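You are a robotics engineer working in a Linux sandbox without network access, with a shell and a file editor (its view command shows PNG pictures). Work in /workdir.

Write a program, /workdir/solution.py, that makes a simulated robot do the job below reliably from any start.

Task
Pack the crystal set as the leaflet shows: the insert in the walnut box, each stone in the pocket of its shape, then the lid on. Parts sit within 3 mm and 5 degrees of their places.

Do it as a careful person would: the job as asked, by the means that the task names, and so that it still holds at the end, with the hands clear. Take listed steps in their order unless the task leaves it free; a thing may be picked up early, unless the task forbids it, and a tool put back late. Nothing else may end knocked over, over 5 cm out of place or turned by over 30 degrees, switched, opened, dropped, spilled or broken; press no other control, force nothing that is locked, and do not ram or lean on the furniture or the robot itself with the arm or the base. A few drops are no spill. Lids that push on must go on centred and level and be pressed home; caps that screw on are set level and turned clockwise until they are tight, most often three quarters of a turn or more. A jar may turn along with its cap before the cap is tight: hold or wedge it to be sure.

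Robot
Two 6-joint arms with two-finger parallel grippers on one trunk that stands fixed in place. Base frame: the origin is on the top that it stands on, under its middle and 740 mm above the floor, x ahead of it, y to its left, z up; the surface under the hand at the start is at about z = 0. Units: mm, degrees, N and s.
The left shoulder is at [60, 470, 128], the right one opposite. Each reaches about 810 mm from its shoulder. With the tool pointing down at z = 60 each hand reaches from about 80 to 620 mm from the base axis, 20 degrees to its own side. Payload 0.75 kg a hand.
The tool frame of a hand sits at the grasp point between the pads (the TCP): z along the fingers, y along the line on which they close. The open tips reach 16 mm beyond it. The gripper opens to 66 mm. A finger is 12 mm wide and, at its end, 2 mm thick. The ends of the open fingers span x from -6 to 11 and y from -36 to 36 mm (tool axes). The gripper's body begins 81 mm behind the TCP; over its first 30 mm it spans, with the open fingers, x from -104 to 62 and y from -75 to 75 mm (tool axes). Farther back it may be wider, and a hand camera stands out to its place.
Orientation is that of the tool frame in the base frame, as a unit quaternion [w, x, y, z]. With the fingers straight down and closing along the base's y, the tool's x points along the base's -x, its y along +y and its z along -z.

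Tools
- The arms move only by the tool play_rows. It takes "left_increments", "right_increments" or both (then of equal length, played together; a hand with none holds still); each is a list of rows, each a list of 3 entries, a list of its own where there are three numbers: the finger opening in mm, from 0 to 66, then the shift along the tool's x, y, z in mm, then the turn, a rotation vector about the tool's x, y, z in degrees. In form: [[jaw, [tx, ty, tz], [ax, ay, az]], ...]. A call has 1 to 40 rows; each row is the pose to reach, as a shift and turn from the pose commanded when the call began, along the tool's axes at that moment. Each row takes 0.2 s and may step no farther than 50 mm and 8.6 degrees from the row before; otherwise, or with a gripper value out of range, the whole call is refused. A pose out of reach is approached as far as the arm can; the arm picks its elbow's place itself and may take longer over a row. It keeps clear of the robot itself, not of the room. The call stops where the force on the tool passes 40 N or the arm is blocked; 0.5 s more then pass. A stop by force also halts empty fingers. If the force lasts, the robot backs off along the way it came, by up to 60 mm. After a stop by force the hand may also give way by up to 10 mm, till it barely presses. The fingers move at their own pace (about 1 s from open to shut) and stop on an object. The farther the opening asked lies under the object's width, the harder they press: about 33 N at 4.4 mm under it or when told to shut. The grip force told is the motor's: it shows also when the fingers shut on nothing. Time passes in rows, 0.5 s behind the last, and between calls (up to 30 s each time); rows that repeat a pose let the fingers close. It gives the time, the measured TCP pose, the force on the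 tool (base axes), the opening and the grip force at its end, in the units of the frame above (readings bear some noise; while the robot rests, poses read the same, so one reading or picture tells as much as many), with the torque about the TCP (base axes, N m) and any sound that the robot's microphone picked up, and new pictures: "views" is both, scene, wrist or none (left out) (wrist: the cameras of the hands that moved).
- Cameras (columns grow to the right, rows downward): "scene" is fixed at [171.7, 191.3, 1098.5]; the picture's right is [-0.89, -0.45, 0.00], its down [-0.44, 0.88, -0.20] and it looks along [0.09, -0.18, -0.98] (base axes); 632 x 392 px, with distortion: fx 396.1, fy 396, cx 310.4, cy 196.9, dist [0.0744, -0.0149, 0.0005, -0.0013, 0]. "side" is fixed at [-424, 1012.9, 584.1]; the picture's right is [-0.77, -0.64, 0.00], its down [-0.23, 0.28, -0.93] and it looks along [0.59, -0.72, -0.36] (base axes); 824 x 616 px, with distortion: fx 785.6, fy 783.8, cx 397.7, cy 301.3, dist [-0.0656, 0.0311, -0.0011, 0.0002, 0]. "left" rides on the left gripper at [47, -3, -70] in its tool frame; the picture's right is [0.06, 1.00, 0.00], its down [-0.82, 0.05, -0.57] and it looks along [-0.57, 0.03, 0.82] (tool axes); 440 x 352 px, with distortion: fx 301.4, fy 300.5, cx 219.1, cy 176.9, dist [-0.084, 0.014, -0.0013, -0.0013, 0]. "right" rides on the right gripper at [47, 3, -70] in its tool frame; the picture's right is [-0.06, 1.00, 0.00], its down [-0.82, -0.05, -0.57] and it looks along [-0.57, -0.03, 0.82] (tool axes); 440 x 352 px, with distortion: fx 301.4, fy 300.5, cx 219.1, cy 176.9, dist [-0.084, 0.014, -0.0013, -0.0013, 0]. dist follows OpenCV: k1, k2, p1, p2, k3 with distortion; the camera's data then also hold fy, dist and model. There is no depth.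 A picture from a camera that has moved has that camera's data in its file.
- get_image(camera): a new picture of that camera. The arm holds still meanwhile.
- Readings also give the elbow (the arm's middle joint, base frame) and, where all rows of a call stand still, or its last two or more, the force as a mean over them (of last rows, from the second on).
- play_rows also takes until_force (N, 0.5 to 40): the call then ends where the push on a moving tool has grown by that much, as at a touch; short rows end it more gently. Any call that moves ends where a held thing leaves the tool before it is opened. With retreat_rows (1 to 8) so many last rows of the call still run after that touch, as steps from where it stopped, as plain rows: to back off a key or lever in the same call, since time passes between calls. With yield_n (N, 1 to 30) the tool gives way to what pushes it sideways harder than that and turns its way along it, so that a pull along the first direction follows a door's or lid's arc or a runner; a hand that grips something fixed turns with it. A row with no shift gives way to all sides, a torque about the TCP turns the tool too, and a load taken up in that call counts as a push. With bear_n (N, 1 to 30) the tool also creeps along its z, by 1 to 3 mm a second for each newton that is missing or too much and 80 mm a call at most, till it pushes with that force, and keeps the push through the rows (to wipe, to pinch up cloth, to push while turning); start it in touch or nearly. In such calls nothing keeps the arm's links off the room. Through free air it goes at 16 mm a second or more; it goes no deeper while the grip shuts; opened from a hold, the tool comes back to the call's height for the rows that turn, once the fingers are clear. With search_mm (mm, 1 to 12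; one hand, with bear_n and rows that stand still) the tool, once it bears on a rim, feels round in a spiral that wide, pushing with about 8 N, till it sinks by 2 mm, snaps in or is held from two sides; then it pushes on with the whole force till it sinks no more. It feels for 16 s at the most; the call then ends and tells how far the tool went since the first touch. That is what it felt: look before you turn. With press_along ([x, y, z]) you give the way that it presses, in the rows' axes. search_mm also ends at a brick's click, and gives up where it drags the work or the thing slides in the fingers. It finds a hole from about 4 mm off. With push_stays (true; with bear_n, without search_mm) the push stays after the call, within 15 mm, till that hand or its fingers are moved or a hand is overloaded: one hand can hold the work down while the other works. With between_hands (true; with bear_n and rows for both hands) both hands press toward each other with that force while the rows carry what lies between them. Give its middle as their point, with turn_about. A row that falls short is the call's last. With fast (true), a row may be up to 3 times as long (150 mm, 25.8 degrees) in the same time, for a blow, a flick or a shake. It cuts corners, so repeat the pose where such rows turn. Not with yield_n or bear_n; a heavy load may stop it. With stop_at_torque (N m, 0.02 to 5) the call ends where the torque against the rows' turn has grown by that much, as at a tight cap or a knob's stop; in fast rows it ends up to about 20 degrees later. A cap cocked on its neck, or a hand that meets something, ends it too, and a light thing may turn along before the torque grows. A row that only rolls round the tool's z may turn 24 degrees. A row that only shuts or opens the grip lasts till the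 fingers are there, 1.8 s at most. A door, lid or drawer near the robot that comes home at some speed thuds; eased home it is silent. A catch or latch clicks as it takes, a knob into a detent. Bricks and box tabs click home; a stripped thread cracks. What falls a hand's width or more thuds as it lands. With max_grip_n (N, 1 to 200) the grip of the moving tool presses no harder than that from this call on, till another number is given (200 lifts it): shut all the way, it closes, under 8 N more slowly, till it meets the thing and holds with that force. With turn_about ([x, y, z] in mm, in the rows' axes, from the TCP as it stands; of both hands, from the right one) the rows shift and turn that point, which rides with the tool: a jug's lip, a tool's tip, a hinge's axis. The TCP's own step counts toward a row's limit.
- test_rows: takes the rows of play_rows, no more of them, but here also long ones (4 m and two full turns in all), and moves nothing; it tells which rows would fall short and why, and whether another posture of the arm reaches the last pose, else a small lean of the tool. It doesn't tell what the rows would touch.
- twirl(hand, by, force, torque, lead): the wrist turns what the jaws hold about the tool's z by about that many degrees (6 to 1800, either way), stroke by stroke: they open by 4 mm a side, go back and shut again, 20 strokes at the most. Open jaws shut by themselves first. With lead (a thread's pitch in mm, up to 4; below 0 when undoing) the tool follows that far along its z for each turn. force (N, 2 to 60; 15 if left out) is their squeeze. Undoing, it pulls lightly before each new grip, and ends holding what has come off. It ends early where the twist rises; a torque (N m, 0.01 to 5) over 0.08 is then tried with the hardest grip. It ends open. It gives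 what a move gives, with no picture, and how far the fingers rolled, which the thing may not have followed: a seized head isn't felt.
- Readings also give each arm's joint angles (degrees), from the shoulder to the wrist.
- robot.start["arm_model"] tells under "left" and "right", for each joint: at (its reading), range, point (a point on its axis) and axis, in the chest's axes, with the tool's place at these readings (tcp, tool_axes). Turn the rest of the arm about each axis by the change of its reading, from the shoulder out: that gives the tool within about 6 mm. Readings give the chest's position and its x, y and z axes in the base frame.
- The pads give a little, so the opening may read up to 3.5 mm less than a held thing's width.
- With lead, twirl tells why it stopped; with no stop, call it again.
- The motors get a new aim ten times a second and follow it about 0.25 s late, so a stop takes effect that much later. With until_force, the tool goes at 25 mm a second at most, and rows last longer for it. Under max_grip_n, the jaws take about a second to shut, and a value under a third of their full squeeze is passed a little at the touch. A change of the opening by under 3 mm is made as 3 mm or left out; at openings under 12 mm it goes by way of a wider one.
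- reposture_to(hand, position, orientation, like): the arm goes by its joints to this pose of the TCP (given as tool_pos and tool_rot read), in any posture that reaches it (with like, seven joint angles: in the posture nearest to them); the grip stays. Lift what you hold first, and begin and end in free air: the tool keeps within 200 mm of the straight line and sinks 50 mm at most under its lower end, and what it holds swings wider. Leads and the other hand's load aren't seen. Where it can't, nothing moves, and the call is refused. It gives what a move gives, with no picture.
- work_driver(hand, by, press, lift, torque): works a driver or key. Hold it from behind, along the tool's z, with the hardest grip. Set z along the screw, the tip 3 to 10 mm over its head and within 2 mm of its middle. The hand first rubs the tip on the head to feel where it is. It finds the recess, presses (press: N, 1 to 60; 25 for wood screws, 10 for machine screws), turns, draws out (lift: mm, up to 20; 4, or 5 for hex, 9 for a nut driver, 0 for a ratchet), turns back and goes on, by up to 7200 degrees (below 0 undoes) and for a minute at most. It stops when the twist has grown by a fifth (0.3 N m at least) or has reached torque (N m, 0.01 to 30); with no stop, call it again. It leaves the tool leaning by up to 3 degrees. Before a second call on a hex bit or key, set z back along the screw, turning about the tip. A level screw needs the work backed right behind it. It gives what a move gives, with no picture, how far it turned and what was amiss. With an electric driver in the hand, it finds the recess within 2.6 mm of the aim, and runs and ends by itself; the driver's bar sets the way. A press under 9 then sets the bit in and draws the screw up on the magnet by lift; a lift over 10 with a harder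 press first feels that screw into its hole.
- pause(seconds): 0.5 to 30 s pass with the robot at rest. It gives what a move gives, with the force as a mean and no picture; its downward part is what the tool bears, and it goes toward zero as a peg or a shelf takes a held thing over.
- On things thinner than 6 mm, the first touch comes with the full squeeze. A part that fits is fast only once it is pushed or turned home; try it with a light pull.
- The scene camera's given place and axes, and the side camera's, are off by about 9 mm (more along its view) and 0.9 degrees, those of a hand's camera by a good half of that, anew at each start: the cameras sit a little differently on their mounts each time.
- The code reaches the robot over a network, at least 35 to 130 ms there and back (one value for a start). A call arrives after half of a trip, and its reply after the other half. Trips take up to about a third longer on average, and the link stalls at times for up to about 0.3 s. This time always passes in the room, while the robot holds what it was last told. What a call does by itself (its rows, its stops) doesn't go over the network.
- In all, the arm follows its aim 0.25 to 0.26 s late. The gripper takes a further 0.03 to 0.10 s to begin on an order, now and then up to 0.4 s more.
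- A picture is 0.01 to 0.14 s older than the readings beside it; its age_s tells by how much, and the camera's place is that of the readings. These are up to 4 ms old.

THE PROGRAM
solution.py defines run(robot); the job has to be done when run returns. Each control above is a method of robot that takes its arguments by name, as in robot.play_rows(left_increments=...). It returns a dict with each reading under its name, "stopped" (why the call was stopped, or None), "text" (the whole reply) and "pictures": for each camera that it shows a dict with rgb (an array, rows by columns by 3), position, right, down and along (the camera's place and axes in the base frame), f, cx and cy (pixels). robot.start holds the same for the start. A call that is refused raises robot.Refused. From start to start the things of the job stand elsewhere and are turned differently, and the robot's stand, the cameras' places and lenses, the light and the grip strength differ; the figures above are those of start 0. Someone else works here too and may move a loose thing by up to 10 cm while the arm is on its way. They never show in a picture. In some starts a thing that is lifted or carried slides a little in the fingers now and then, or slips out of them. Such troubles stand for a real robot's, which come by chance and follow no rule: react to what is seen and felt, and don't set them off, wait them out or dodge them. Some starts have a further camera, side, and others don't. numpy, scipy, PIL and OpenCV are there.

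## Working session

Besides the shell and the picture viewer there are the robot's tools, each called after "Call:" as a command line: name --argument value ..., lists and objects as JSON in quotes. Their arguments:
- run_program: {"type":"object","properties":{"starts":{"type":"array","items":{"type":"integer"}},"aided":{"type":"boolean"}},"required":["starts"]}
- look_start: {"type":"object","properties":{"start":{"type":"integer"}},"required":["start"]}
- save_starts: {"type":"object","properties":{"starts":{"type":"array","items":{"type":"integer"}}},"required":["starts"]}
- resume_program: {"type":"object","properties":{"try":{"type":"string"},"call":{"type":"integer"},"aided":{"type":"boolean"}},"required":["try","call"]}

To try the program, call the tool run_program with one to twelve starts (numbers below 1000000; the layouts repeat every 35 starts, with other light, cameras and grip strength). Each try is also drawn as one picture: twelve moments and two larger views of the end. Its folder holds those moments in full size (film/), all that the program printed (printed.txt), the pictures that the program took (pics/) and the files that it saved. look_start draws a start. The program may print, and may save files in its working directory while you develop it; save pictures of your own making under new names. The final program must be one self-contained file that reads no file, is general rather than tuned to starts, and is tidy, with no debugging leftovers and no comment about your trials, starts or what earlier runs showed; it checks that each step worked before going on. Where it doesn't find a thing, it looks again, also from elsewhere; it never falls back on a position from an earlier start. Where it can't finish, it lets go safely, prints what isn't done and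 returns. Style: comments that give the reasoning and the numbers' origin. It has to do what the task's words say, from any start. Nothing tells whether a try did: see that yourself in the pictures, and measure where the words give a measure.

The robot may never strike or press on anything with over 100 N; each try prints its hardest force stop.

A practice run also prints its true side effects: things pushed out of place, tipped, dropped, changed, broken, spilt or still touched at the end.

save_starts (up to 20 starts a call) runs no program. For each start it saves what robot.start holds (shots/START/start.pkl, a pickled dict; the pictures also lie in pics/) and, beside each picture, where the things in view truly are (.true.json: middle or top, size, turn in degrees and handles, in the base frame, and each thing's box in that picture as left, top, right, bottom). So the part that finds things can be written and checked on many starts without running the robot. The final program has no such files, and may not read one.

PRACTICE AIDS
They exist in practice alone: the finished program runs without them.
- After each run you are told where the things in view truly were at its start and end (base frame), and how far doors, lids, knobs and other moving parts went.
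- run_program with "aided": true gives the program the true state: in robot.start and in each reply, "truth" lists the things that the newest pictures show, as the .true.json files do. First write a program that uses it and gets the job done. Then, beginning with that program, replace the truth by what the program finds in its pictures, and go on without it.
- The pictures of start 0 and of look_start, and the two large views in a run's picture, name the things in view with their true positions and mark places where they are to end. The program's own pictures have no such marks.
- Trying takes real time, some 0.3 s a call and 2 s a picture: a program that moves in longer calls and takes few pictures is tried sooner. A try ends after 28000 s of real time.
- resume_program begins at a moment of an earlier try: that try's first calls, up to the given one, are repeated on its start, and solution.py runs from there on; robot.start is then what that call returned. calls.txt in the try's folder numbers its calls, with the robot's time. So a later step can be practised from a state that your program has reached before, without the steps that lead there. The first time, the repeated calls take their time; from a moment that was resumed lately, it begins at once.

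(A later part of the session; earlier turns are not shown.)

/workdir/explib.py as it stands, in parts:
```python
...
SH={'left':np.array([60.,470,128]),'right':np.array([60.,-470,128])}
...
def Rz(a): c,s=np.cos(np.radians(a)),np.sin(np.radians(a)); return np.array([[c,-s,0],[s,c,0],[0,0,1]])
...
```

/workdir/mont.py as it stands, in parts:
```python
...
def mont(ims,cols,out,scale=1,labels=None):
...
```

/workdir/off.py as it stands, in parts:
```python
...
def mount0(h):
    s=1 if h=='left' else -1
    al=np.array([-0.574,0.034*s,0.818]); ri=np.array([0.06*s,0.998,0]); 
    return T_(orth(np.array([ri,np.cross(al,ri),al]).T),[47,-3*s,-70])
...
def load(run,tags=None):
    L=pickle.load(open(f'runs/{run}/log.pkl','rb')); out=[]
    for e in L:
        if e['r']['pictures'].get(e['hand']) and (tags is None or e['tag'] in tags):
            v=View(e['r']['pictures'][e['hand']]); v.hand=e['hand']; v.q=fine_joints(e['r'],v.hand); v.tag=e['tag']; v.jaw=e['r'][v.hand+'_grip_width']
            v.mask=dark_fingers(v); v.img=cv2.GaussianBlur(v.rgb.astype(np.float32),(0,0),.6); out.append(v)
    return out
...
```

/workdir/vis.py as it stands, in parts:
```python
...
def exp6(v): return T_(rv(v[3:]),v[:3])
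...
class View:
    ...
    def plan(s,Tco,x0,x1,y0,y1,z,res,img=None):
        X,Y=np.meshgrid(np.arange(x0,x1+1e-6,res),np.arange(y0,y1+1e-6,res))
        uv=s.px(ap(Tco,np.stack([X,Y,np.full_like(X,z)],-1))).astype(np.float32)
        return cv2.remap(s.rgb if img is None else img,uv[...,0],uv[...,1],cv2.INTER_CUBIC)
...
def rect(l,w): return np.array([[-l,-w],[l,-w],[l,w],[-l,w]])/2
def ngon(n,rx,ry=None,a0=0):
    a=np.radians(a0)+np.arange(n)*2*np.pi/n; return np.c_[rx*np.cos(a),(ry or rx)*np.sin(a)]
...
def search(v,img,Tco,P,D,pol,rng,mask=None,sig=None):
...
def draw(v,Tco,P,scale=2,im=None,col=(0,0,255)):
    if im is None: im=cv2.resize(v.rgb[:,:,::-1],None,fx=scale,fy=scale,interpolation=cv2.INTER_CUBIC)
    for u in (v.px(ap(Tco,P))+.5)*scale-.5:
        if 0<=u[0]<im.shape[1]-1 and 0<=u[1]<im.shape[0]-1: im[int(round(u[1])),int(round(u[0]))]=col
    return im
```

```bash
cd /workdir && cat e3.py; cat b7.py; ls runs/* | head -50; ls tmp; cat shots/0/pics/*scene.true.json | head -c 3000
```

```text
def run(robot):
    t0=time.time()
    L=Arm(robot,'left'); R=Arm(robot,'right')
    T={t['name']:t for t in robot.start['truth']}
    rng=np.random.default_rng(2)
    L.go([250,330,220],down(0))
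    R.go([274,-50,150],down(0)); R.go([274,-50,60],down(0),hold=3)
    q0=ik('right',R.p,R.R)
    for rep in range(2):
        for k in list(range(0,30))+list(range(30,0,-1)):
            d=k*0.06*np.ones(6); d[1]=0.03*(k-15)+(0.5 if k<30 and len(LOG)%1==0 else 0)
            d[1]=0
            p,M=fk('right',q0+d)
            R.go(p,M,tag='stair')
    R.go([274,-50,100],down(0)); R.go([274,-50,70],down(0))
    q0=ik('right',R.p,R.R)
    for k in range(30):
        p,M=fk('right',q0+[0,0.06*k,0,0,0,0]); R.go(p,M,tag='stair2')
    def tour(A,n,lookf,tag,zmin,dr,xmax=385,yaws=(-100,100)):
        k=0;tries=0
        while k<n and tries<5000:
            tries+=1
            M=Rz(rng.uniform(*yaws))@down(0,rng.uniform(0,35) if k%3 else 0)@Rx(rng.uniform(-8,8))
            p=lookf()-rng.uniform(*dr)*(M@np.array([-0.35,0,0.937]))-M@[47,0,-70]
            if p[2]<zmin or p[0]>xmax or p[0]<130 or not ok(A.n,p,M): continue
            q=ik(A.n,p,M)
            if abs(q[5])>150 or abs(q[5]-ik(A.n,A.p,A.R)[5])>100 or np.hypot(*(p-SH[A.n])[:2])<230: continue
            if not all(ok(A.n,A.p+(p-A.p)*t,A.R@rv(vr(A.R.T@M)*t)) for t in np.linspace(0,1,6)): continue
            A.go(p,M,views='wrist',tag=tag,hold=1); k+=1
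    b=np.array(T['walnut box']['centre'])
    tour(R,22,lambda:b+[0,rng.uniform(-150,-20),10],'box',65,(125,280))
    for n in ['jasper cube','carnelian drop','calcite star','aventurine heart','amazonite oval','lapis diamond','amethyst point']:
        tour(R,6,lambda:np.array(T[n]['centre'])+[0,0,10],n,60,(115,170))
    R.go([250,-250,200],down(0))
    R.go([200,-100,100],down(0))
    for j in [66,58,50,42,34,26,18,10,0]: R.go(jaw=j,hold=3,views='wrist',tag='jaw')
    R.go([250,-330,220],down(0),jaw=66)
    L.go([274,100,160],down(0))
    tour(L,22,lambda:b+[0,rng.uniform(20,150),10],'box',65,(125,280))
    L.go([330,250,200],down(0))
    c=np.array(T['walnut lid']['centre']); a=Rz(T['walnut lid']['yaw'])[:,0]
    tour(L,24,lambda:c+a*rng.uniform(-130,130)+[0,0,17],'lid',80,(130,300),xmax=520)
    L.go([300,250,200],down(0))
    L.go([170,170,100],down(0))
    for j in [66,58,50,42,34,26,18,10,0]: L.go(jaw=j,hold=3,views='wrist',tag='jaw')
    print('real',time.time()-t0)
    for e in LOG: e['r'].pop('text',None)
    save()
from vis2 import *
names=['jasper cube','carnelian drop','calcite star','aventurine heart','amazonite oval','lapis diamond','amethyst point']
tr={t['name']:t for t in pickle.load(open('runs/005_start25/log.pkl','rb'))[0]['r'].get('truth',[])}
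TR=dict(zip(names,[(325,-318,-79),(270,-244,-24),(200,-310,-84),(394,-252,-129),(205,-240,-34),(262,-314,-119),(332,-249,-74)]))
if __name__=='__main__':
    V=load('005_start25',names); X=pickle.load(open('tmp/cal005.pkl','rb')); p,Q,_,_=pickle.load(open('tmp/insert_model.pkl','rb'))
    ims=[];raw=[]
    for i,n in enumerate(names):
        W=[v for v in V if v.tag==n]; To=T_(Rz(TR[n][2]),[*TR[n][:2],4])
        print(n,len(W))
        if not W: continue
        for v in W: v.mask[:]=False
        Ts=[inv(cam('right',v.q,X['right']))@To for v in W]
        im=ticks(fuse(W,Ts,-24,24,-24,24,21,.18,0),-24,-24,.18)
        cv2.polylines(im,[(((Q[i]-[40*(i-3),0])+24)/.18*16).astype(np.int32)],True,(255,255,255),1,cv2.LINE_AA,4); ims.append(im)
        for k in (0,-1):
            u=W[k].px(ap(Ts[k],np.array([0,0,12.]))); raw.append(cv2.resize(cv2.getRectSubPix(W[k].rgb[:,:,::-1].copy(),(110,110),tuple(u)),(267,267),interpolation=cv2.INTER_CUBIC))
    V=load('005_start25',['lid']); To=T_(Rz(-161),[324,452,0]); Ts=[inv(cam('left',v.q,X['left']))@To for v in V]
    pad=[raw[0]*0]*(7-len(ims)); mont(ims+pad+raw[0::2]+pad+raw[1::2]+pad,7,'tmp/a.png')
    a=cv2.imread('tmp/a.png'); b=ticks(fuse(V,Ts,-160,160,-36,36,34,.1715),-160,-36,.1715)
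    cv2.imwrite('tmp/a.png',np.vstack([a[:,:1866],b[:,:1866]]))
runs/003_start16:
calls.txt
film
film.png
log.pkl
pics
printed.txt
solution.py

runs/004_start16:
calls.txt
film
film.png
log.pkl
pics
printed.txt
solution.py

runs/005_start25:
calls.txt
film
film.png
log.pkl
pics
printed.txt
solution.py
a.png
b.png
cal004.pkl
cal005.pkl
insert_fused.png
insert_model.pkl
m0.png
m1.png
m2.png
poses004.pkl
{"time_s": 0.0, "things": [{"name": "pocket insert", "centre": [369.0, 217.0, 11.0], "size": [285.0, 47.0, 22.0], "yaw": -8.0, "tilt": 0, "foot_top_z": [0.0, 22.0], "box": [196, 218, 293, 295]}, {"name": "jasper cube", "centre": [342.0, -324.0, 15.0], "size": [21.0, 21.0, 21.0], "yaw": -48.0, "tilt": 0, "foot_top_z": [4.0, 25.0], "box": [336, 86, 345, 97]}, {"name": "carnelian drop", "centre": [257.0, -288.0, 15.0], "size": [21.0, 28.0, 21.0], "yaw": 7.0, "tilt": 0, "foot_top_z": [4.0, 25.0], "box": [358, 108, 367, 120]}, {"name": "calcite star", "centre": [231.0, -380.0, 15.0], "size": [31.0, 27.0, 21.0], "yaw": -53.0, "tilt": 0, "foot_top_z": [4.0, 25.0], "box": [378, 84, 389, 96]}, {"name": "aventurine heart", "centre": [367.0, -232.0, 15.0], "size": [28.0, 26.0, 21.0], "yaw": -98.0, "tilt": 0, "foot_top_z": [4.0, 25.0], "box": [313, 108, 322, 119]}, {"name": "amazonite oval", "centre": [199.0, -318.0, 15.0], "size": [19.0, 32.0, 21.0], "yaw": -3.0, "tilt": 0, "foot_top_z": [4.0, 25.0], "box": [380, 107, 389, 120]}, {"name": "lapis diamond", "centre": [286.0, -352.0, 15.0], "size": [24.0, 34.0, 21.0], "yaw": -88.0, "tilt": 0, "foot_top_z": [4.0, 25.0], "box": [356, 86, 367, 96]}, {"name": "amethyst point", "centre": [312.0, -261.0, 18.0], "size": [25.0, 22.0, 28.0], "yaw": -43.0, "tilt": 0, "foot_top_z": [4.0, 32.0], "box": [336, 109, 345, 119]}, {"name": "walnut lid", "centre":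 [518.0, 392.0, 17.0], "size": [296.0, 58.0, 34.0], "yaw": -147.0, "tilt": 0, "foot_top_z": [0.0, 34.0], "box": [100, 273, 221, 311]}, {"name": "sorting tray", "centre": [299.0, -306.0, 5.0], "size": [160.0, 270.0, 10.0], "yaw": -63.0, "tilt": 0, "foot_top_z": [0.0, 10.0], "box": [304, 77, 399, 130]}, {"name": "walnut box", "centre": [274.0, 10.0, 10.0], "size": [296.0, 58.0, 20.0], "yaw": -90.0, "tilt": 0, "foot_top_z": [0.0, 20.0], "box": [282, 151, 343, 256]}, {"name": "leaflet", "centre": [628.0, 10.0, 133.0], "size": [420.0, 193.0, 265.0], "yaw": -90.0, "tilt": 0, "foot_top_z": [0.0, 265.0], "box": [88, 22, 264, 230]}, {"name": "barrel bead", "centre": [258.0, -509.0, 22.0], "size": [20.0, 19.0, 28.0], "yaw": -90.0, "tilt": 0, "foot_top_z": [8.0, 36.0], "box": [390, 43, 398, 53]}, {"name": "faceted bead", "centre": [370.0, -565.0, 18.0], "size": [27.0, 26.0, 20.0], "yaw": -90.0, "tilt": 0, "foot_top_z": [8.0, 28.0]}, {"name": "wheel bead", "centre": [314.0, -565.0, 15.0], "size": [30.0, 29.0, 13.0], "yaw": -90.0, "tilt": 0, "foot_top_z": [8.0, 21.0]}, {"name": "bead board", "centre": [314.0, -565.0, 7.0], "size": [164.0, 164.0, 14.0], "yaw": -90.0, "tilt": 0, "foot_top_z": [0.0, 14.0], "box": [362, -2, 415, 63]}]}
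```

View /workdir/start0/pics/000_scene.png

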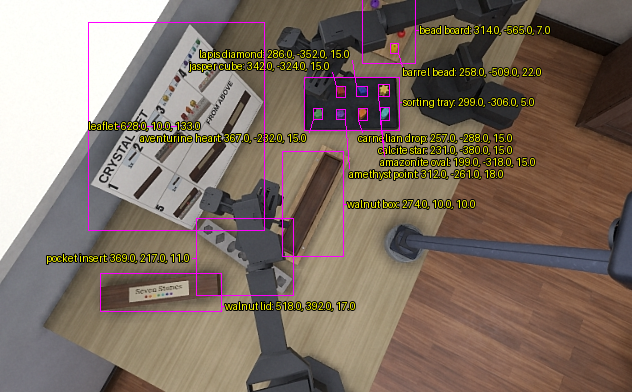

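View /workdir/start0/pics/000_side.png

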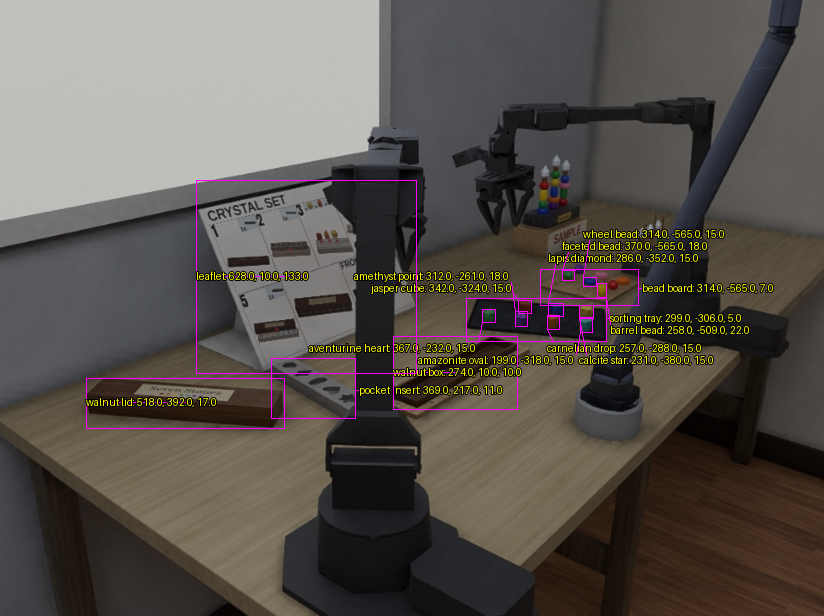

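```bash
cd /workdir && cat > f1.py <<'E'
from vis2 import *
V=load('005_start25',['jaw'])
print([(v.hand,v.jaw) for v in V])
W=[V[i] for i in (0,4,8,9,13,17)]
ims=[(255*(v.rgb[:,:,::-1]/255.)**.6).astype(np.uint8) for v in W]
mont(ims,3,'tmp/a.png',1.4,[f'{v.hand} {v.jaw}' for v in W])
E
python f1.py
```

```text
[('right', 66.1), ('right', 58.0), ('right', 49.9), ('right', 42.0), ('right', 33.9), ('right', 26.1), ('right', 18.0), ('right', 9.9), ('right', 0.0), ('left', 66.1), ('left', 58.0), ('left', 49.9), ('left', 42.0), ('left', 33.9), ('left', 26.1), ('left', 18.0), ('left', 9.9), ('left', 0.0)]
```

View /workdir/tmp/a.png

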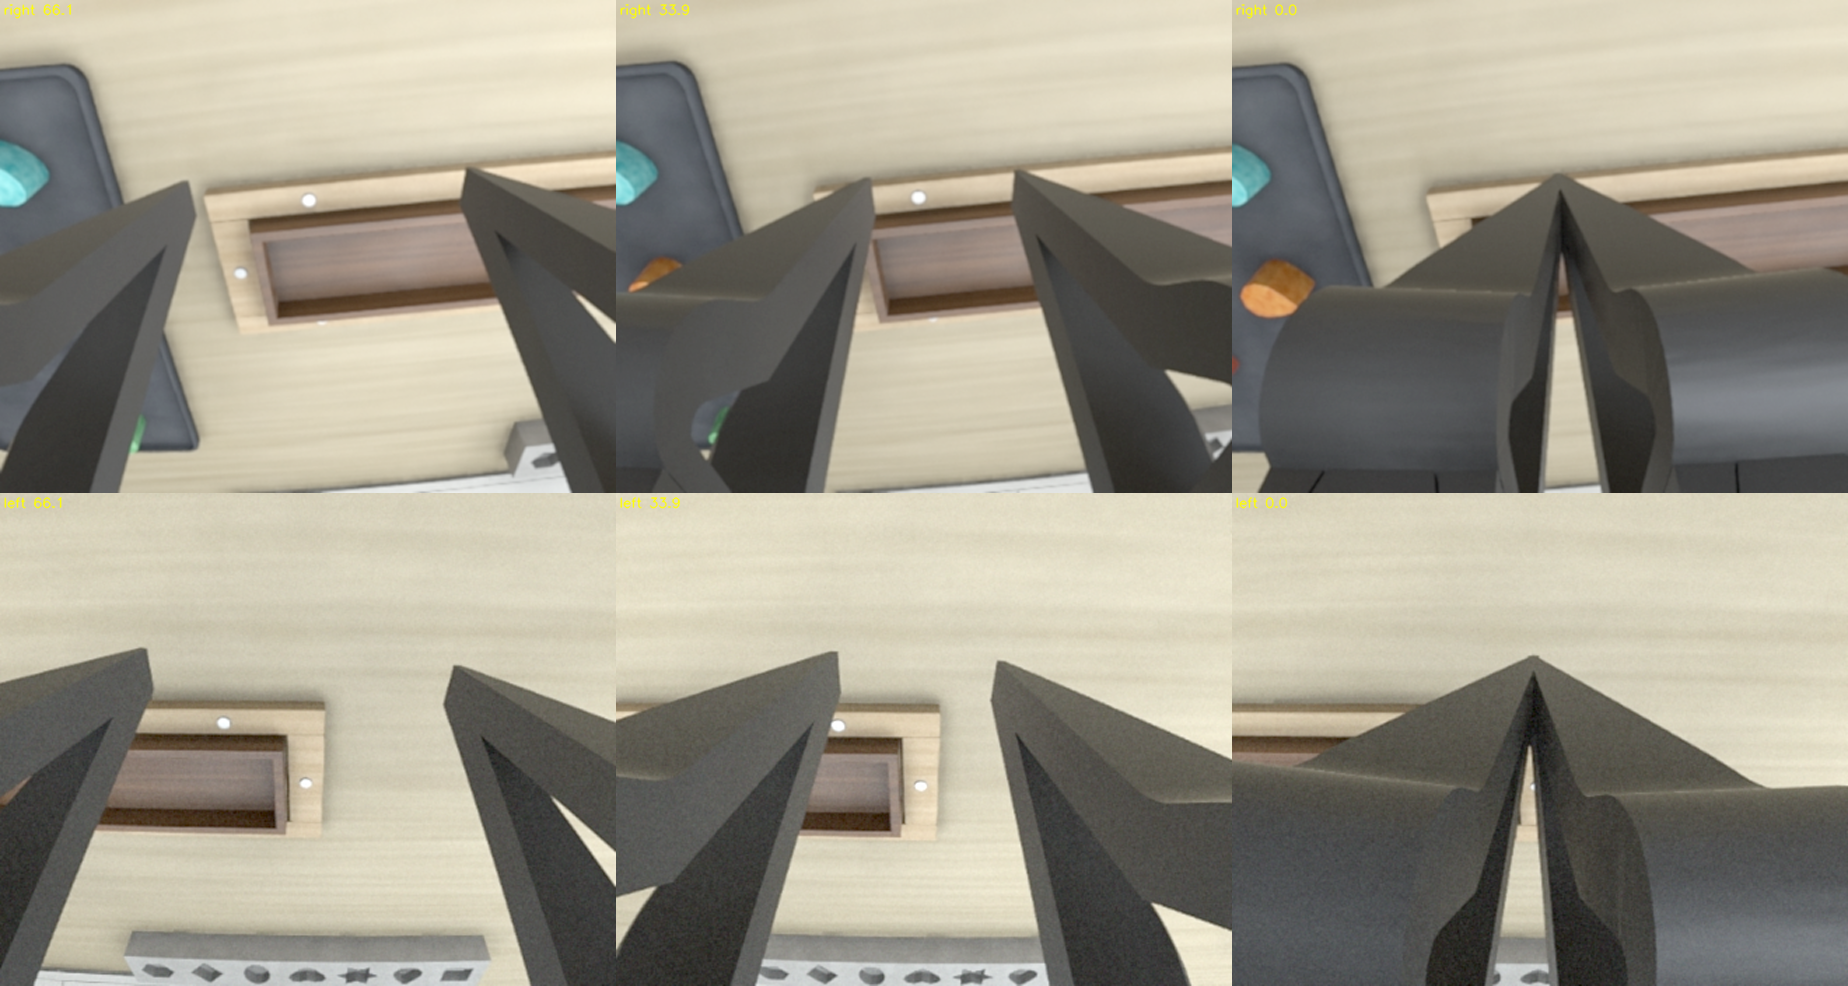

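```bash
cd /workdir && cat > f2.py <<'E'
from vis2 import *
V=load('005_start25',['jaw'])
L=pickle.load(open('runs/003_start16/log.pkl','rb')); print(sorted(set(e['tag'] for e in L)))
X=pickle.load(open('tmp/cal005.pkl','rb')); X4=pickle.load(open('tmp/cal004.pkl','rb')); print(X,X4)
ims=[]
for v in [V[0],V[4],V[9],V[13]]:
    M=mount0(v.hand)@exp6(X[v.hand][6:]); T=inv(M)
    im=cv2.resize((255*(v.rgb[:,:,::-1]/255.)**.6).astype(np.uint8),None,fx=4,fy=4,interpolation=cv2.INTER_CUBIC)
    for s in(1,-1):
        for P in ([6,s*v.jaw/2,16],[-6,s*v.jaw/2,16],[6,s*(v.jaw/2+2),16],[0,s*v.jaw/2,0],[6,s*v.jaw/2,0],[-6,s*v.jaw/2,0]):
            u=(v.px(ap(T,np.array(P,float)))+.5)*4-.5; cv2.circle(im,(int(u[0]),int(u[1])),2,(0,0,255),-1)
    ims.append(im[380:900,380:1500])
mont(ims,2,'tmp/a.png',.85)
E
python f2.py
```

```text
['', 'amazonite oval', 'amethyst point', 'aventurine heart', 'box', 'calcite star', 'carnelian drop', 'ins', 'jasper cube', 'jaw', 'lapis diamond', 'leaf1', 'leaf2', 'leaf3', 'leaf4', 'lid', 'still', 'tray']
{'right': array([-0.56, -0.85,  1.27,  2.44, -1.73,  0.64, -4.9 , -0.35, -7.7 , -0.35, -0.2 , -0.03]), 'left': array([-0.47,  0.14, -0.6 ,  1.18,  0.59,  2.15,  2.1 , -0.17,  3.56, -0.31, -0.17, -0.03])} {'right': array([ 0.46,  0.14, -0.13, -1.06, -0.23, -2.93, -0.3 ,  2.38, -9.6 , -0.05,  0.  , -0.12]), 'left': array([-0.04,  0.37, -0.69,  0.57,  1.3 , -0.42,  4.4 ,  2.5 , -2.38,  0.08,  0.32,  0.12])}
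```

View /workdir/tmp/a.png

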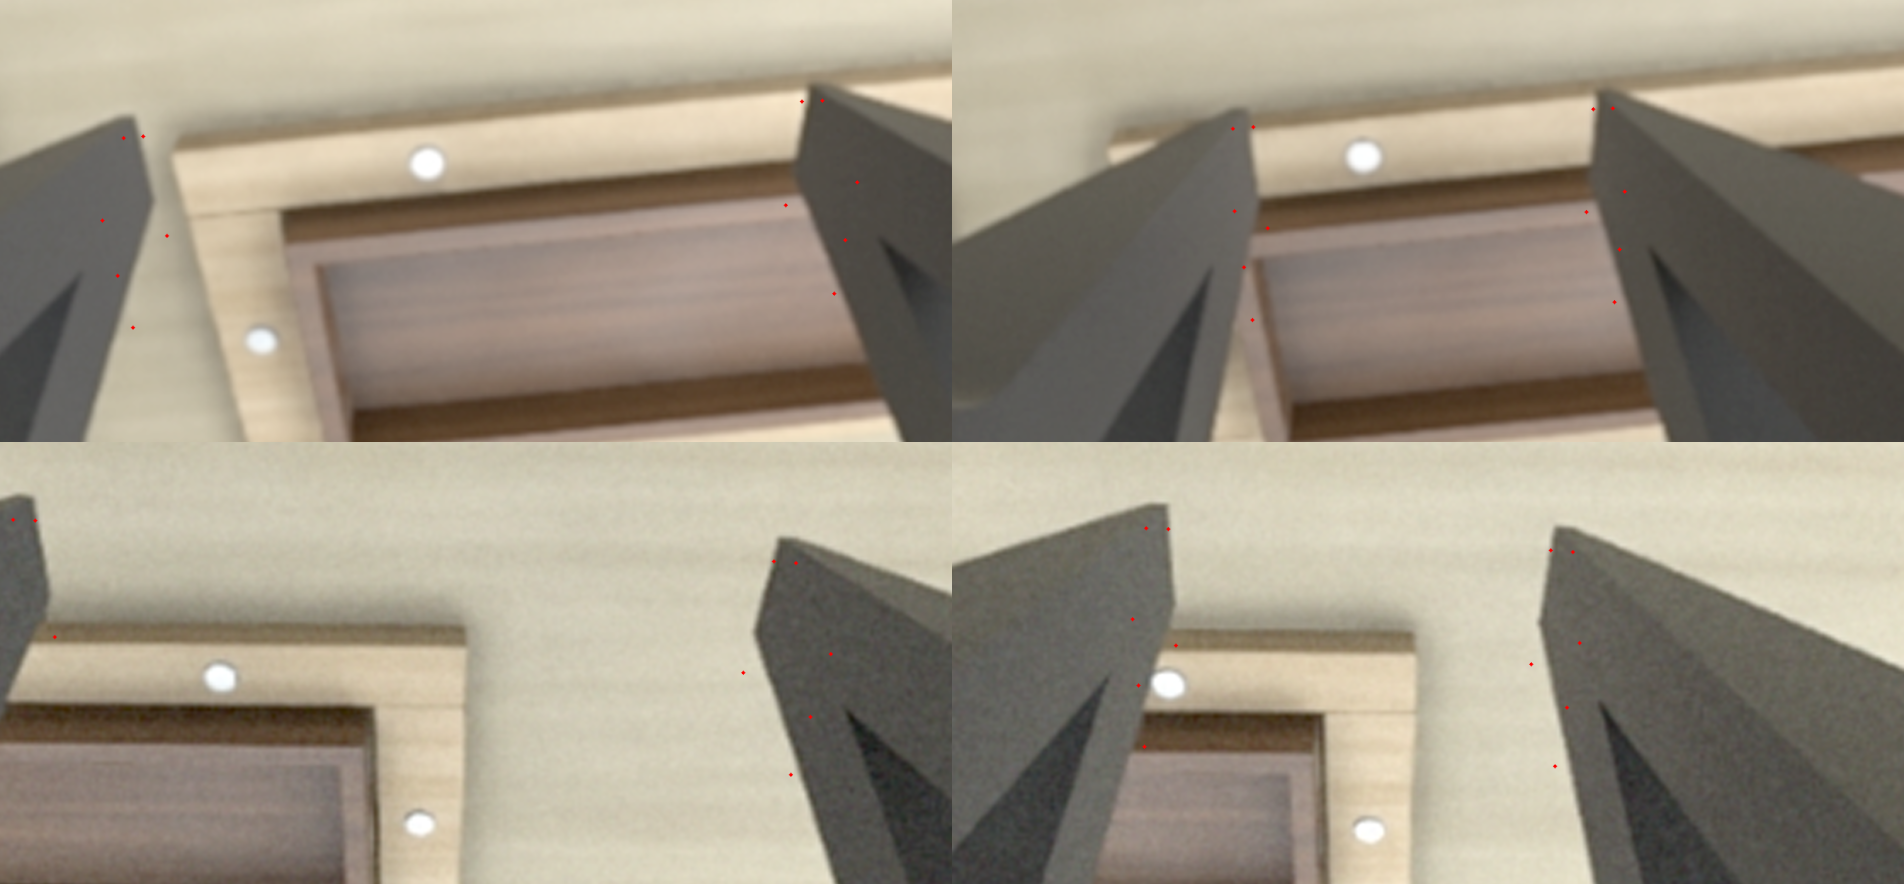

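```bash
cd /workdir && cat > f3.py <<'E'
from vis2 import *
def finger(p,jaw):
    A=np.array([p[0],p[1],p[2]]);B=np.array([p[3],p[4],p[5]]);C=np.array([p[6],p[7],-40]);A2=np.array([p[8],p[9],p[2]]);D=np.array([p[10],p[11],-12])
    out=[]
    for s in(1,-1):
        for a,b,n,m0,m1 in((A,B,8,.12,.88),(B,C,30,.03,1),(D,A2,20,0,.95)):
            for t in np.linspace(m0,m1,n):
                P=(a+t*(b-a)+[0,jaw/2,0])*[1,s,1]; d=(b-a)*[1,s,1]/np.linalg.norm(b-a)
                out.append([*P,*(d*s)])
    return np.array(out)
if __name__=='__main__':
    X=pickle.load(open('tmp/cal005.pkl','rb')); X4=pickle.load(open('tmp/cal004.pkl','rb'))
    G=[]
    for run,XX in(('005_start25',X),('003_start16',X4)):
        V=load(run,['jaw'])
        for h in('left','right'):
            W=[v for v in V if v.hand==h and v.jaw>15]
            for v in W: v.g=cv2.GaussianBlur((v.rgb.astype(np.float32).mean(2)/255)**2.2*255,(0,0),.6)
            if W: G.append((h,W,XX[h][6:].copy(),XX[h][6:].copy()))
    p=np.array([8,0,16,-2,0,16,-15,0,8,1.5,12,22.]); p0=p.copy()
    def proj(v,h,m,p): E=finger(p,v.jaw); return v.px(ap(inv(mount0(h)@exp6(m)),E[:,:3]))
    for rng in(25,15,8,4,3,2,2):
        obs=[]
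        for gi,(h,W,m,m0) in enumerate(G):
            for v in W:
                E=finger(p,v.jaw); u,n,off,st,ok=search(v,v.img.mean(2),inv(mount0(h)@exp6(m)),E[:,:3],E[:,3:],np.ones(len(E)),rng)
                ok&=st>12
                obs.append((gi,v,u+n*off[:,None],n,ok))
        def res(x):
            r=[((proj(v,G[gi][0],x[12+6*gi:18+6*gi],x[:12])-u)*n).sum(1)[ok]/.3 for gi,v,u,n,ok in obs]
            return np.concatenate(r+[(x[:12]-p0)/[9,9,9,9,9,9,9,9,9,9,9,9]]+[(x[12+6*gi:18+6*gi]-g[3])/[.3,.3,.3,.15,.15,.15] for gi,g in enumerate(G)]+[[(x[2]-x[5])/.1]])
        r=least_squares(res,np.r_[p,np.concatenate([g[2] for g in G])],loss='soft_l1',f_scale=max(1,rng/3),max_nfev=10)
        p=r.x[:12]
        for gi,g in enumerate(G): g[2][:]=r.x[12+6*gi:18+6*gi]
        print(rng,p,np.median(abs(r.fun))*.3,sum(o[4].sum() for o in obs))
    for g in G: print(g[0],g[2],g[2]-g[3])
    print(np.sqrt(np.diag(inv(r.jac.T@r.jac)))[:12])
    ims=[draw(v,inv(mount0(h)@exp6(m)),finger(p,v.jaw)[:,:3]) for h,W,m,_ in G for v in(W[0],W[-2])]
    mont(ims,3,'tmp/a.png',.75)
    pickle.dump(p,open('tmp/finger.pkl','wb'))
E
python f3.py
```

```text
25 [-33.06   0.2   20.5   -0.46   0.18  20.74 -21.74   4.98  12.91 -10.06  13.76  22.21] 0.43298806869256934 2004
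15 [-32.67   5.84  30.79   2.72  -1.02  30.83 -21.83   5.67   4.42  -4.58  16.43   4.68] 0.23955044608109244 1499
8 [-31.78   5.57  34.7    4.16  -1.33  34.7  -21.72   5.49   4.02  -5.72  15.21  10.05] 0.22420645691426677 1364
4 [-31.32   6.59  32.5    3.87  -1.51  32.49 -22.15   5.63   4.89  -5.51  14.23  13.19] 0.16372257221979158 1278
3 [-17.61   2.65  26.55   2.02  -1.08  26.55 -22.23   5.67   6.1   -2.94  13.92  13.84] 0.13500629689528632 1285
2 [ -9.86   1.54  25.48   1.67  -1.01  25.48 -22.27   5.69   6.4   -2.72  13.86  14.  ] 0.12779494223367166 1409
2 [  6.72  -2.25  25.52   1.71  -1.01  25.53 -22.27   5.69   6.32  -2.54  13.88  13.93] 0.12768370715826496 1439
left [ 1.64 -0.04  3.44 -0.32  0.05  0.05] [-0.46  0.13 -0.13 -0.01  0.22  0.08]
right [-4.46 -0.65 -6.23 -0.3  -0.26 -0.38] [ 0.44 -0.29  1.47  0.05 -0.06 -0.35]
left [ 4.7   2.58 -2.65  0.03  0.37  0.09] [ 0.31  0.08 -0.27 -0.05  0.05 -0.02]
[8.93 1.95 0.73 0.38 0.08 0.73 0.28 0.04 0.33 0.42 0.26 0.22]
```

View /workdir/tmp/a.png

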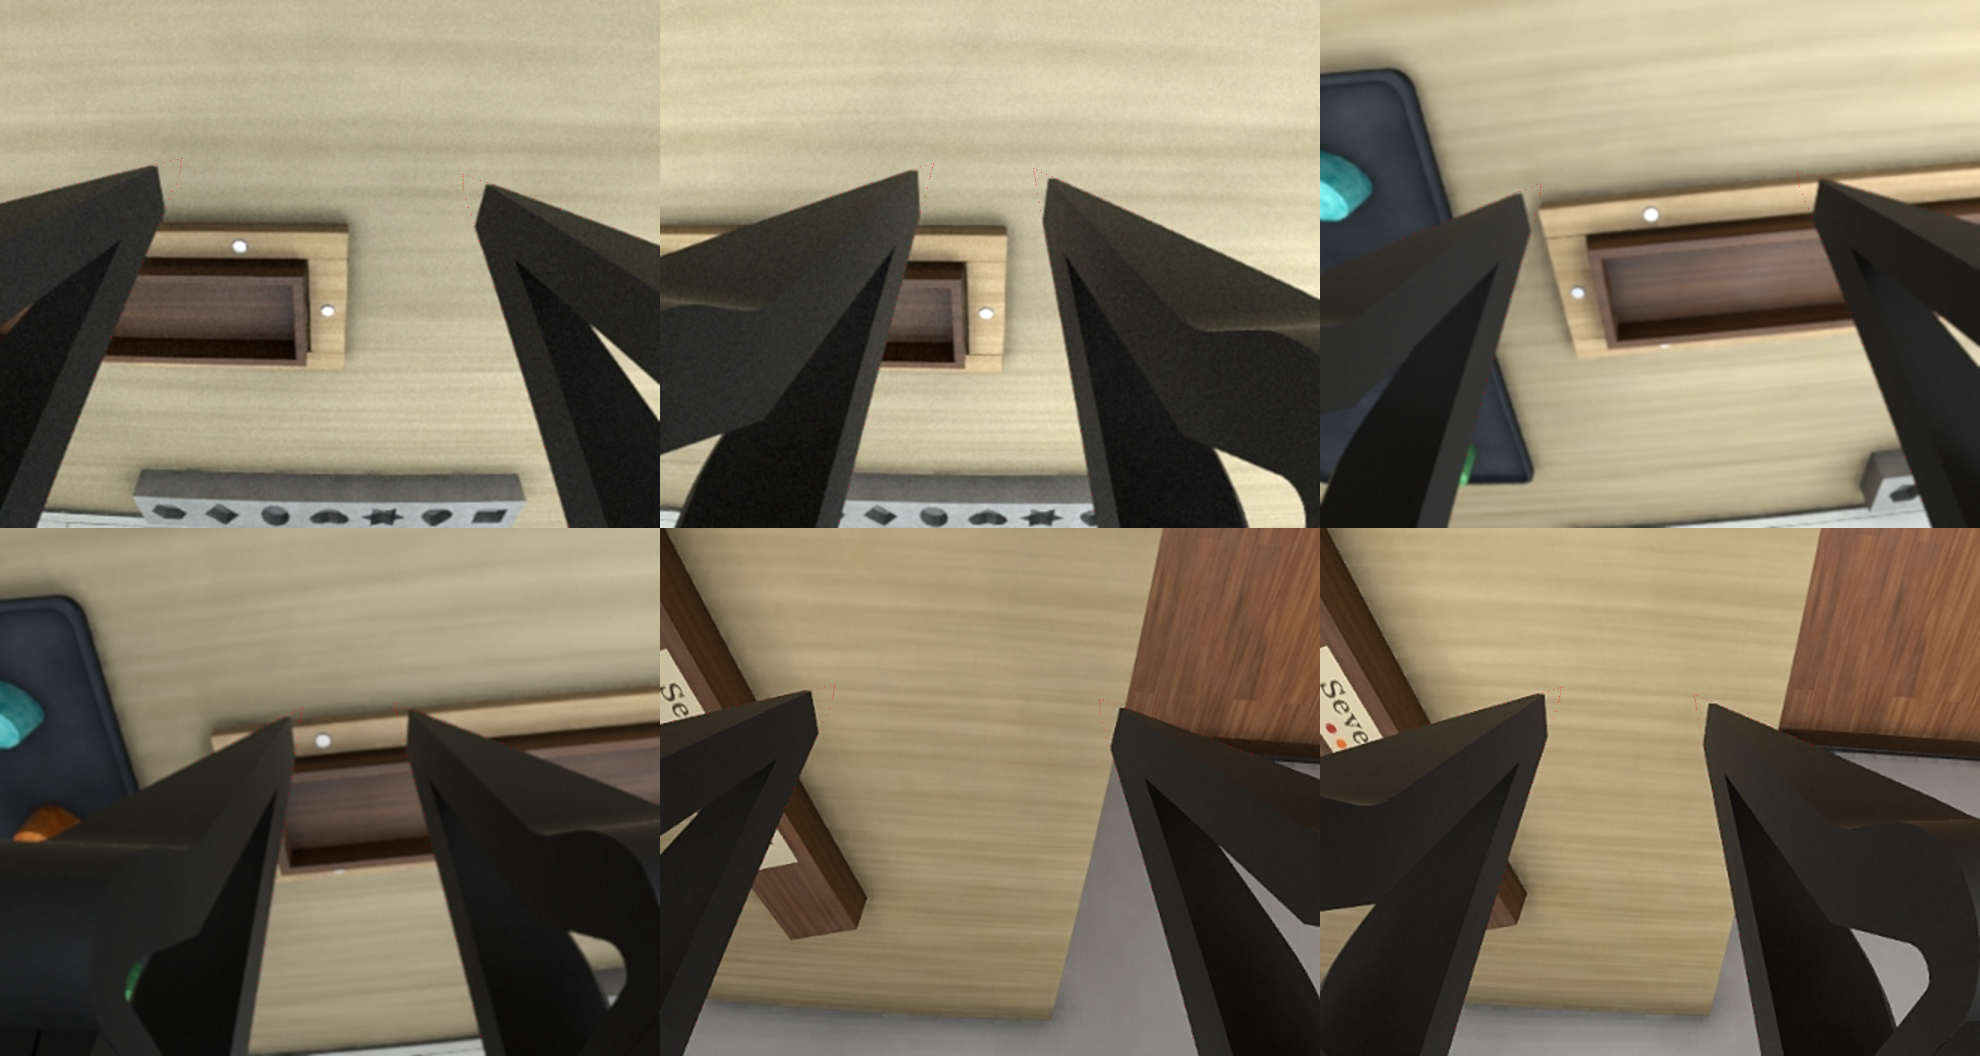

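```bash
cd /workdir && sed -i 's/p=np.array(\[8,0,16,-2,0,16,-15,0,8,1.5,12,22.\])/p=np.array([8,.3,15.5,-2,0.1,15.5,-22.2,5.6,8,1.8,13.9,13.9])/; s/for rng in(25,15,8,4,3,2,2)/for rng in(7,5,4,3,2,2)/; s/\/\[9,9,9,9,9,9,9,9,9,9,9,9\]/\/([1]*12 if rng>4 else [9]*12)/' f3.py && python f3.py
```

```text
7 [  8.42  -0.01  15.85  -1.63  -0.07  15.82 -22.07   5.67   8.3    1.53  14.04  13.53] 0.1457241388241267 1930
5 [  8.1   -0.02  15.99  -1.66  -0.09  15.98 -22.19   5.69   8.23   1.64  13.92  13.76] 0.12876240292968996 1933
4 [  9.49  -0.01  16.1   -1.66  -0.09  16.08 -22.23   5.7    8.24   1.65  13.92  13.83] 0.12319189692238594 1921
3 [  9.33  -0.01  16.14  -1.68  -0.09  16.12 -22.28   5.7    8.2    1.68  13.88  13.87] 0.12283586794148244 1906
2 [  8.65  -0.02  16.14  -1.68  -0.09  16.12 -22.29   5.71   8.2    1.69  13.88  13.87] 0.12187298559332616 1900
2 [  8.25  -0.02  16.14  -1.68  -0.09  16.12 -22.29   5.71   8.19   1.73  13.88  13.87] 0.12329945132706492 1900
left [ 1.62 -0.02  3.43 -0.31  0.07  0.08] [-0.47  0.15 -0.13 -0.    0.24  0.1 ]
right [-4.49 -0.56 -6.26 -0.26 -0.25 -0.43] [ 0.4  -0.21  1.44  0.09 -0.06 -0.4 ]
left [ 4.69  2.52 -2.61 -0.01  0.39  0.1 ] [ 0.29  0.02 -0.23 -0.09  0.06 -0.01]
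[8.94 0.07 0.27 0.28 0.02 0.27 0.27 0.04 0.28 0.18 0.25 0.19]
```

View /workdir/tmp/a.png

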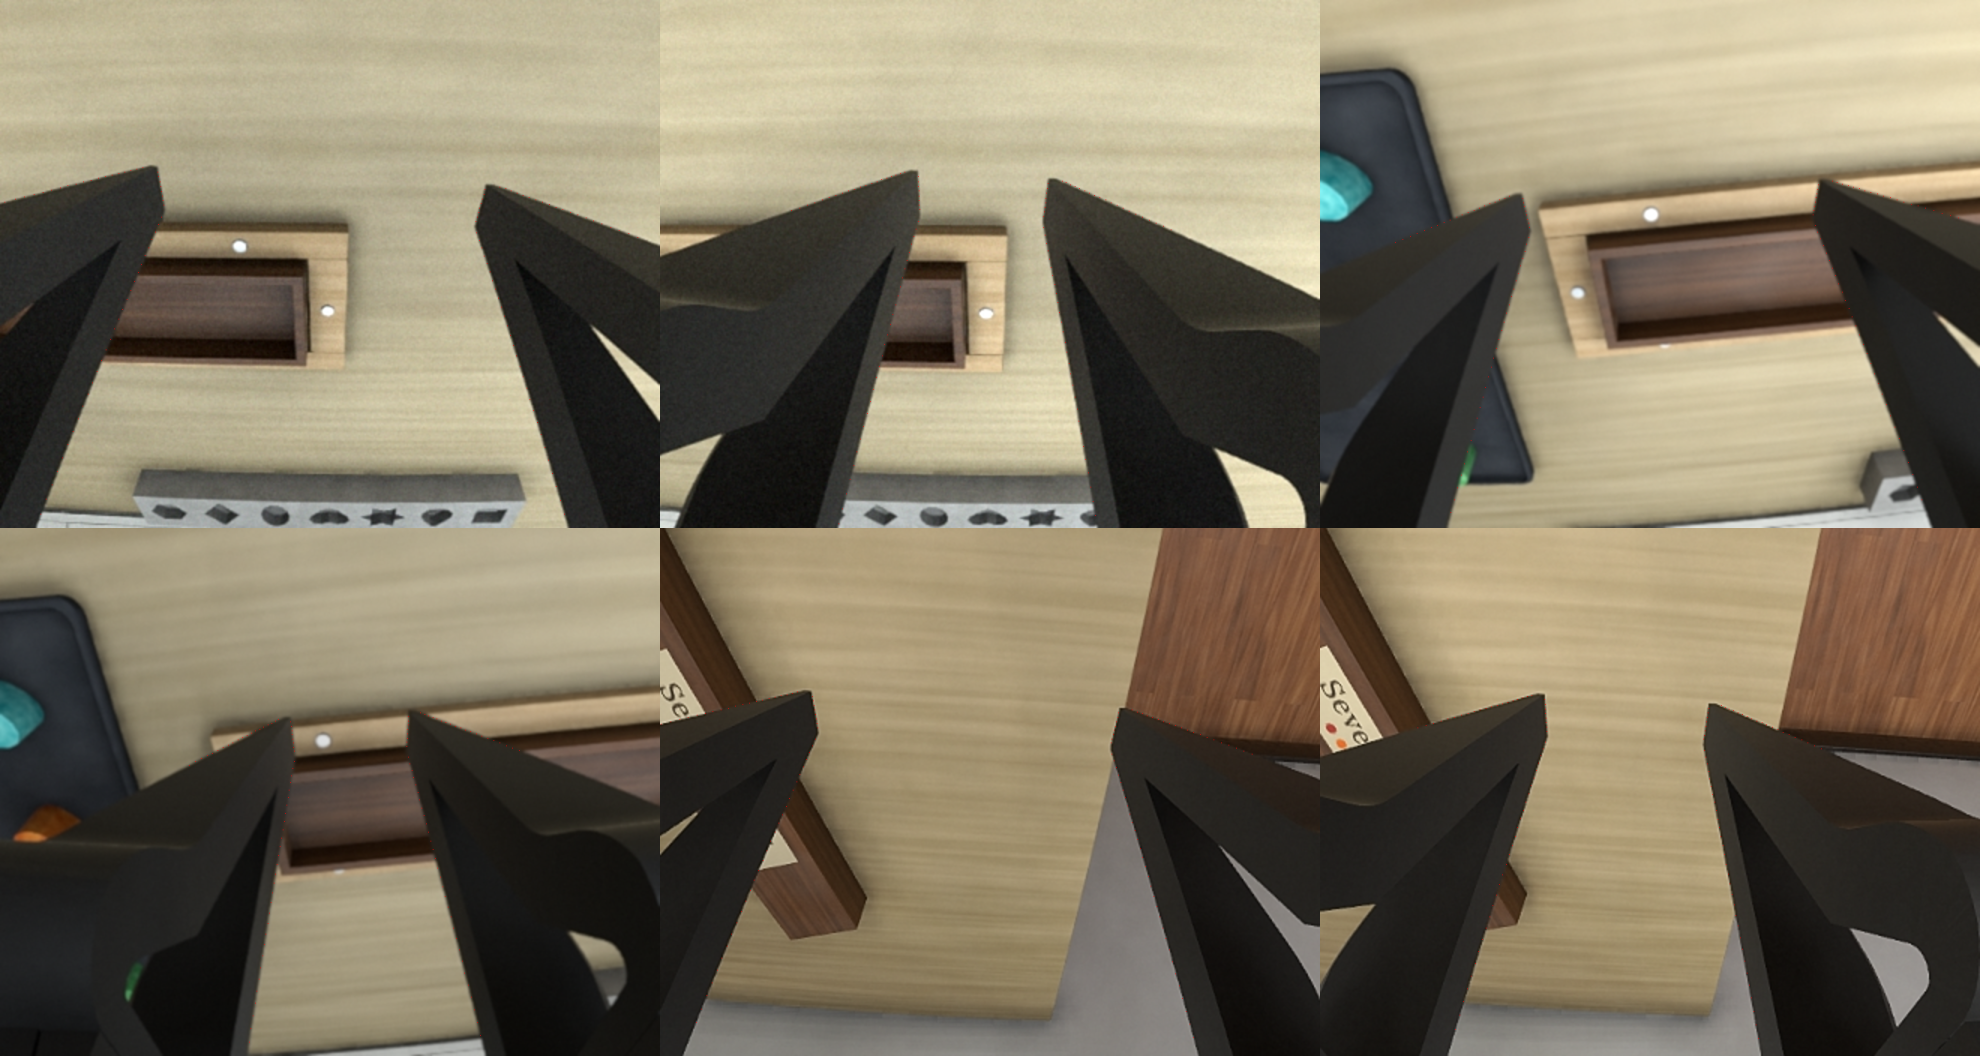

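```bash
cd /workdir
cat > l1.py <<'E'
import json,glob
from vis2 import *
def truth(s):
    d={}
    for f in glob.glob(f'shots/{s}/pics/*.true.json'):
        for t in json.load(open(f))['things']: d[t['name']]=t
    return d
if __name__=='__main__':
    ims=[];names=set()
    for s in range(35):
        im=np.full((230,280,3),255,np.uint8); f=lambda p:(np.c_[(650-p[:,1])*.22,(760-p[:,0])*.28/.28*.22+20]*16).astype(np.int32)
        d=truth(s); names|=set(d)
        for n,t in d.items():
            P=rect(*t['size'][:2])@Rz(t['yaw'])[:2,:2].T+t['centre'][:2]
            col={'walnut box':(0,0,200),'walnut lid':(0,100,150),'pocket insert':(200,0,0),'leaflet':(0,160,0)}.get(n,(90,90,90))
            cv2.polylines(im,[f(P)],True,col,1,cv2.LINE_AA,4)
        for h in SH:
            for r in (90,560): cv2.polylines(im,[f(ngon(60,r)+SH[h][:2])],True,(200,200,200),1,cv2.LINE_AA,4)
        cv2.putText(im,str(s),(3,225),0,.5,(0,0,0)); ims.append(im)
    mont(ims,7,'tmp/a.png'); print(names)
    ims=[]
    for s in range(0,35,3):
        st=pickle.load(open(f'shots/{s}/start.pkl','rb')); v=View(st['pictures']['scene'])
        im=v.plan(inv(v.T),-150,750,-650,650,0,2.6)[:,:,::-1].transpose(1,0,2)[::-1,::-1].copy(); ims.append(im); print(s,v.T[:3,3],end='; ')
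    mont(ims,4,'tmp/b.png')
E
python l1.py
```

```text
{'carnelian drop', 'amethyst point', 'faceted bead', 'round bead', 'walnut box', 'jasper cube', 'walnut lid', 'aventurine heart', 'calcite star', 'sample sun catcher', 'barrel bead', 'bead board', 'pocket insert', 'sorting tray', 'amazonite oval', 'wheel bead', 'lapis diamond', 'leaflet'}
0 [ 171.7  191.3 1098.5]; 3 [-132.9  225.  1389.2]; 6 [141.5 357.6 954.3]; 9 [  44.6  111.5 1093.9]; 12 [ 352.3  129.5 1154.3]; 15 [-115.5  185.9 1035.1]; 18 [ 109.5   25.6 1038.3]; 21 [ -42.4   74.6 1075.6]; 24 [ -37.8  423.9 1327.5]; 27 [  83.8  165.8 1429. ]; 30 [  40.8   84.6 1076.6]; 33 [  79.5  -56.6 1055.2]; 
```

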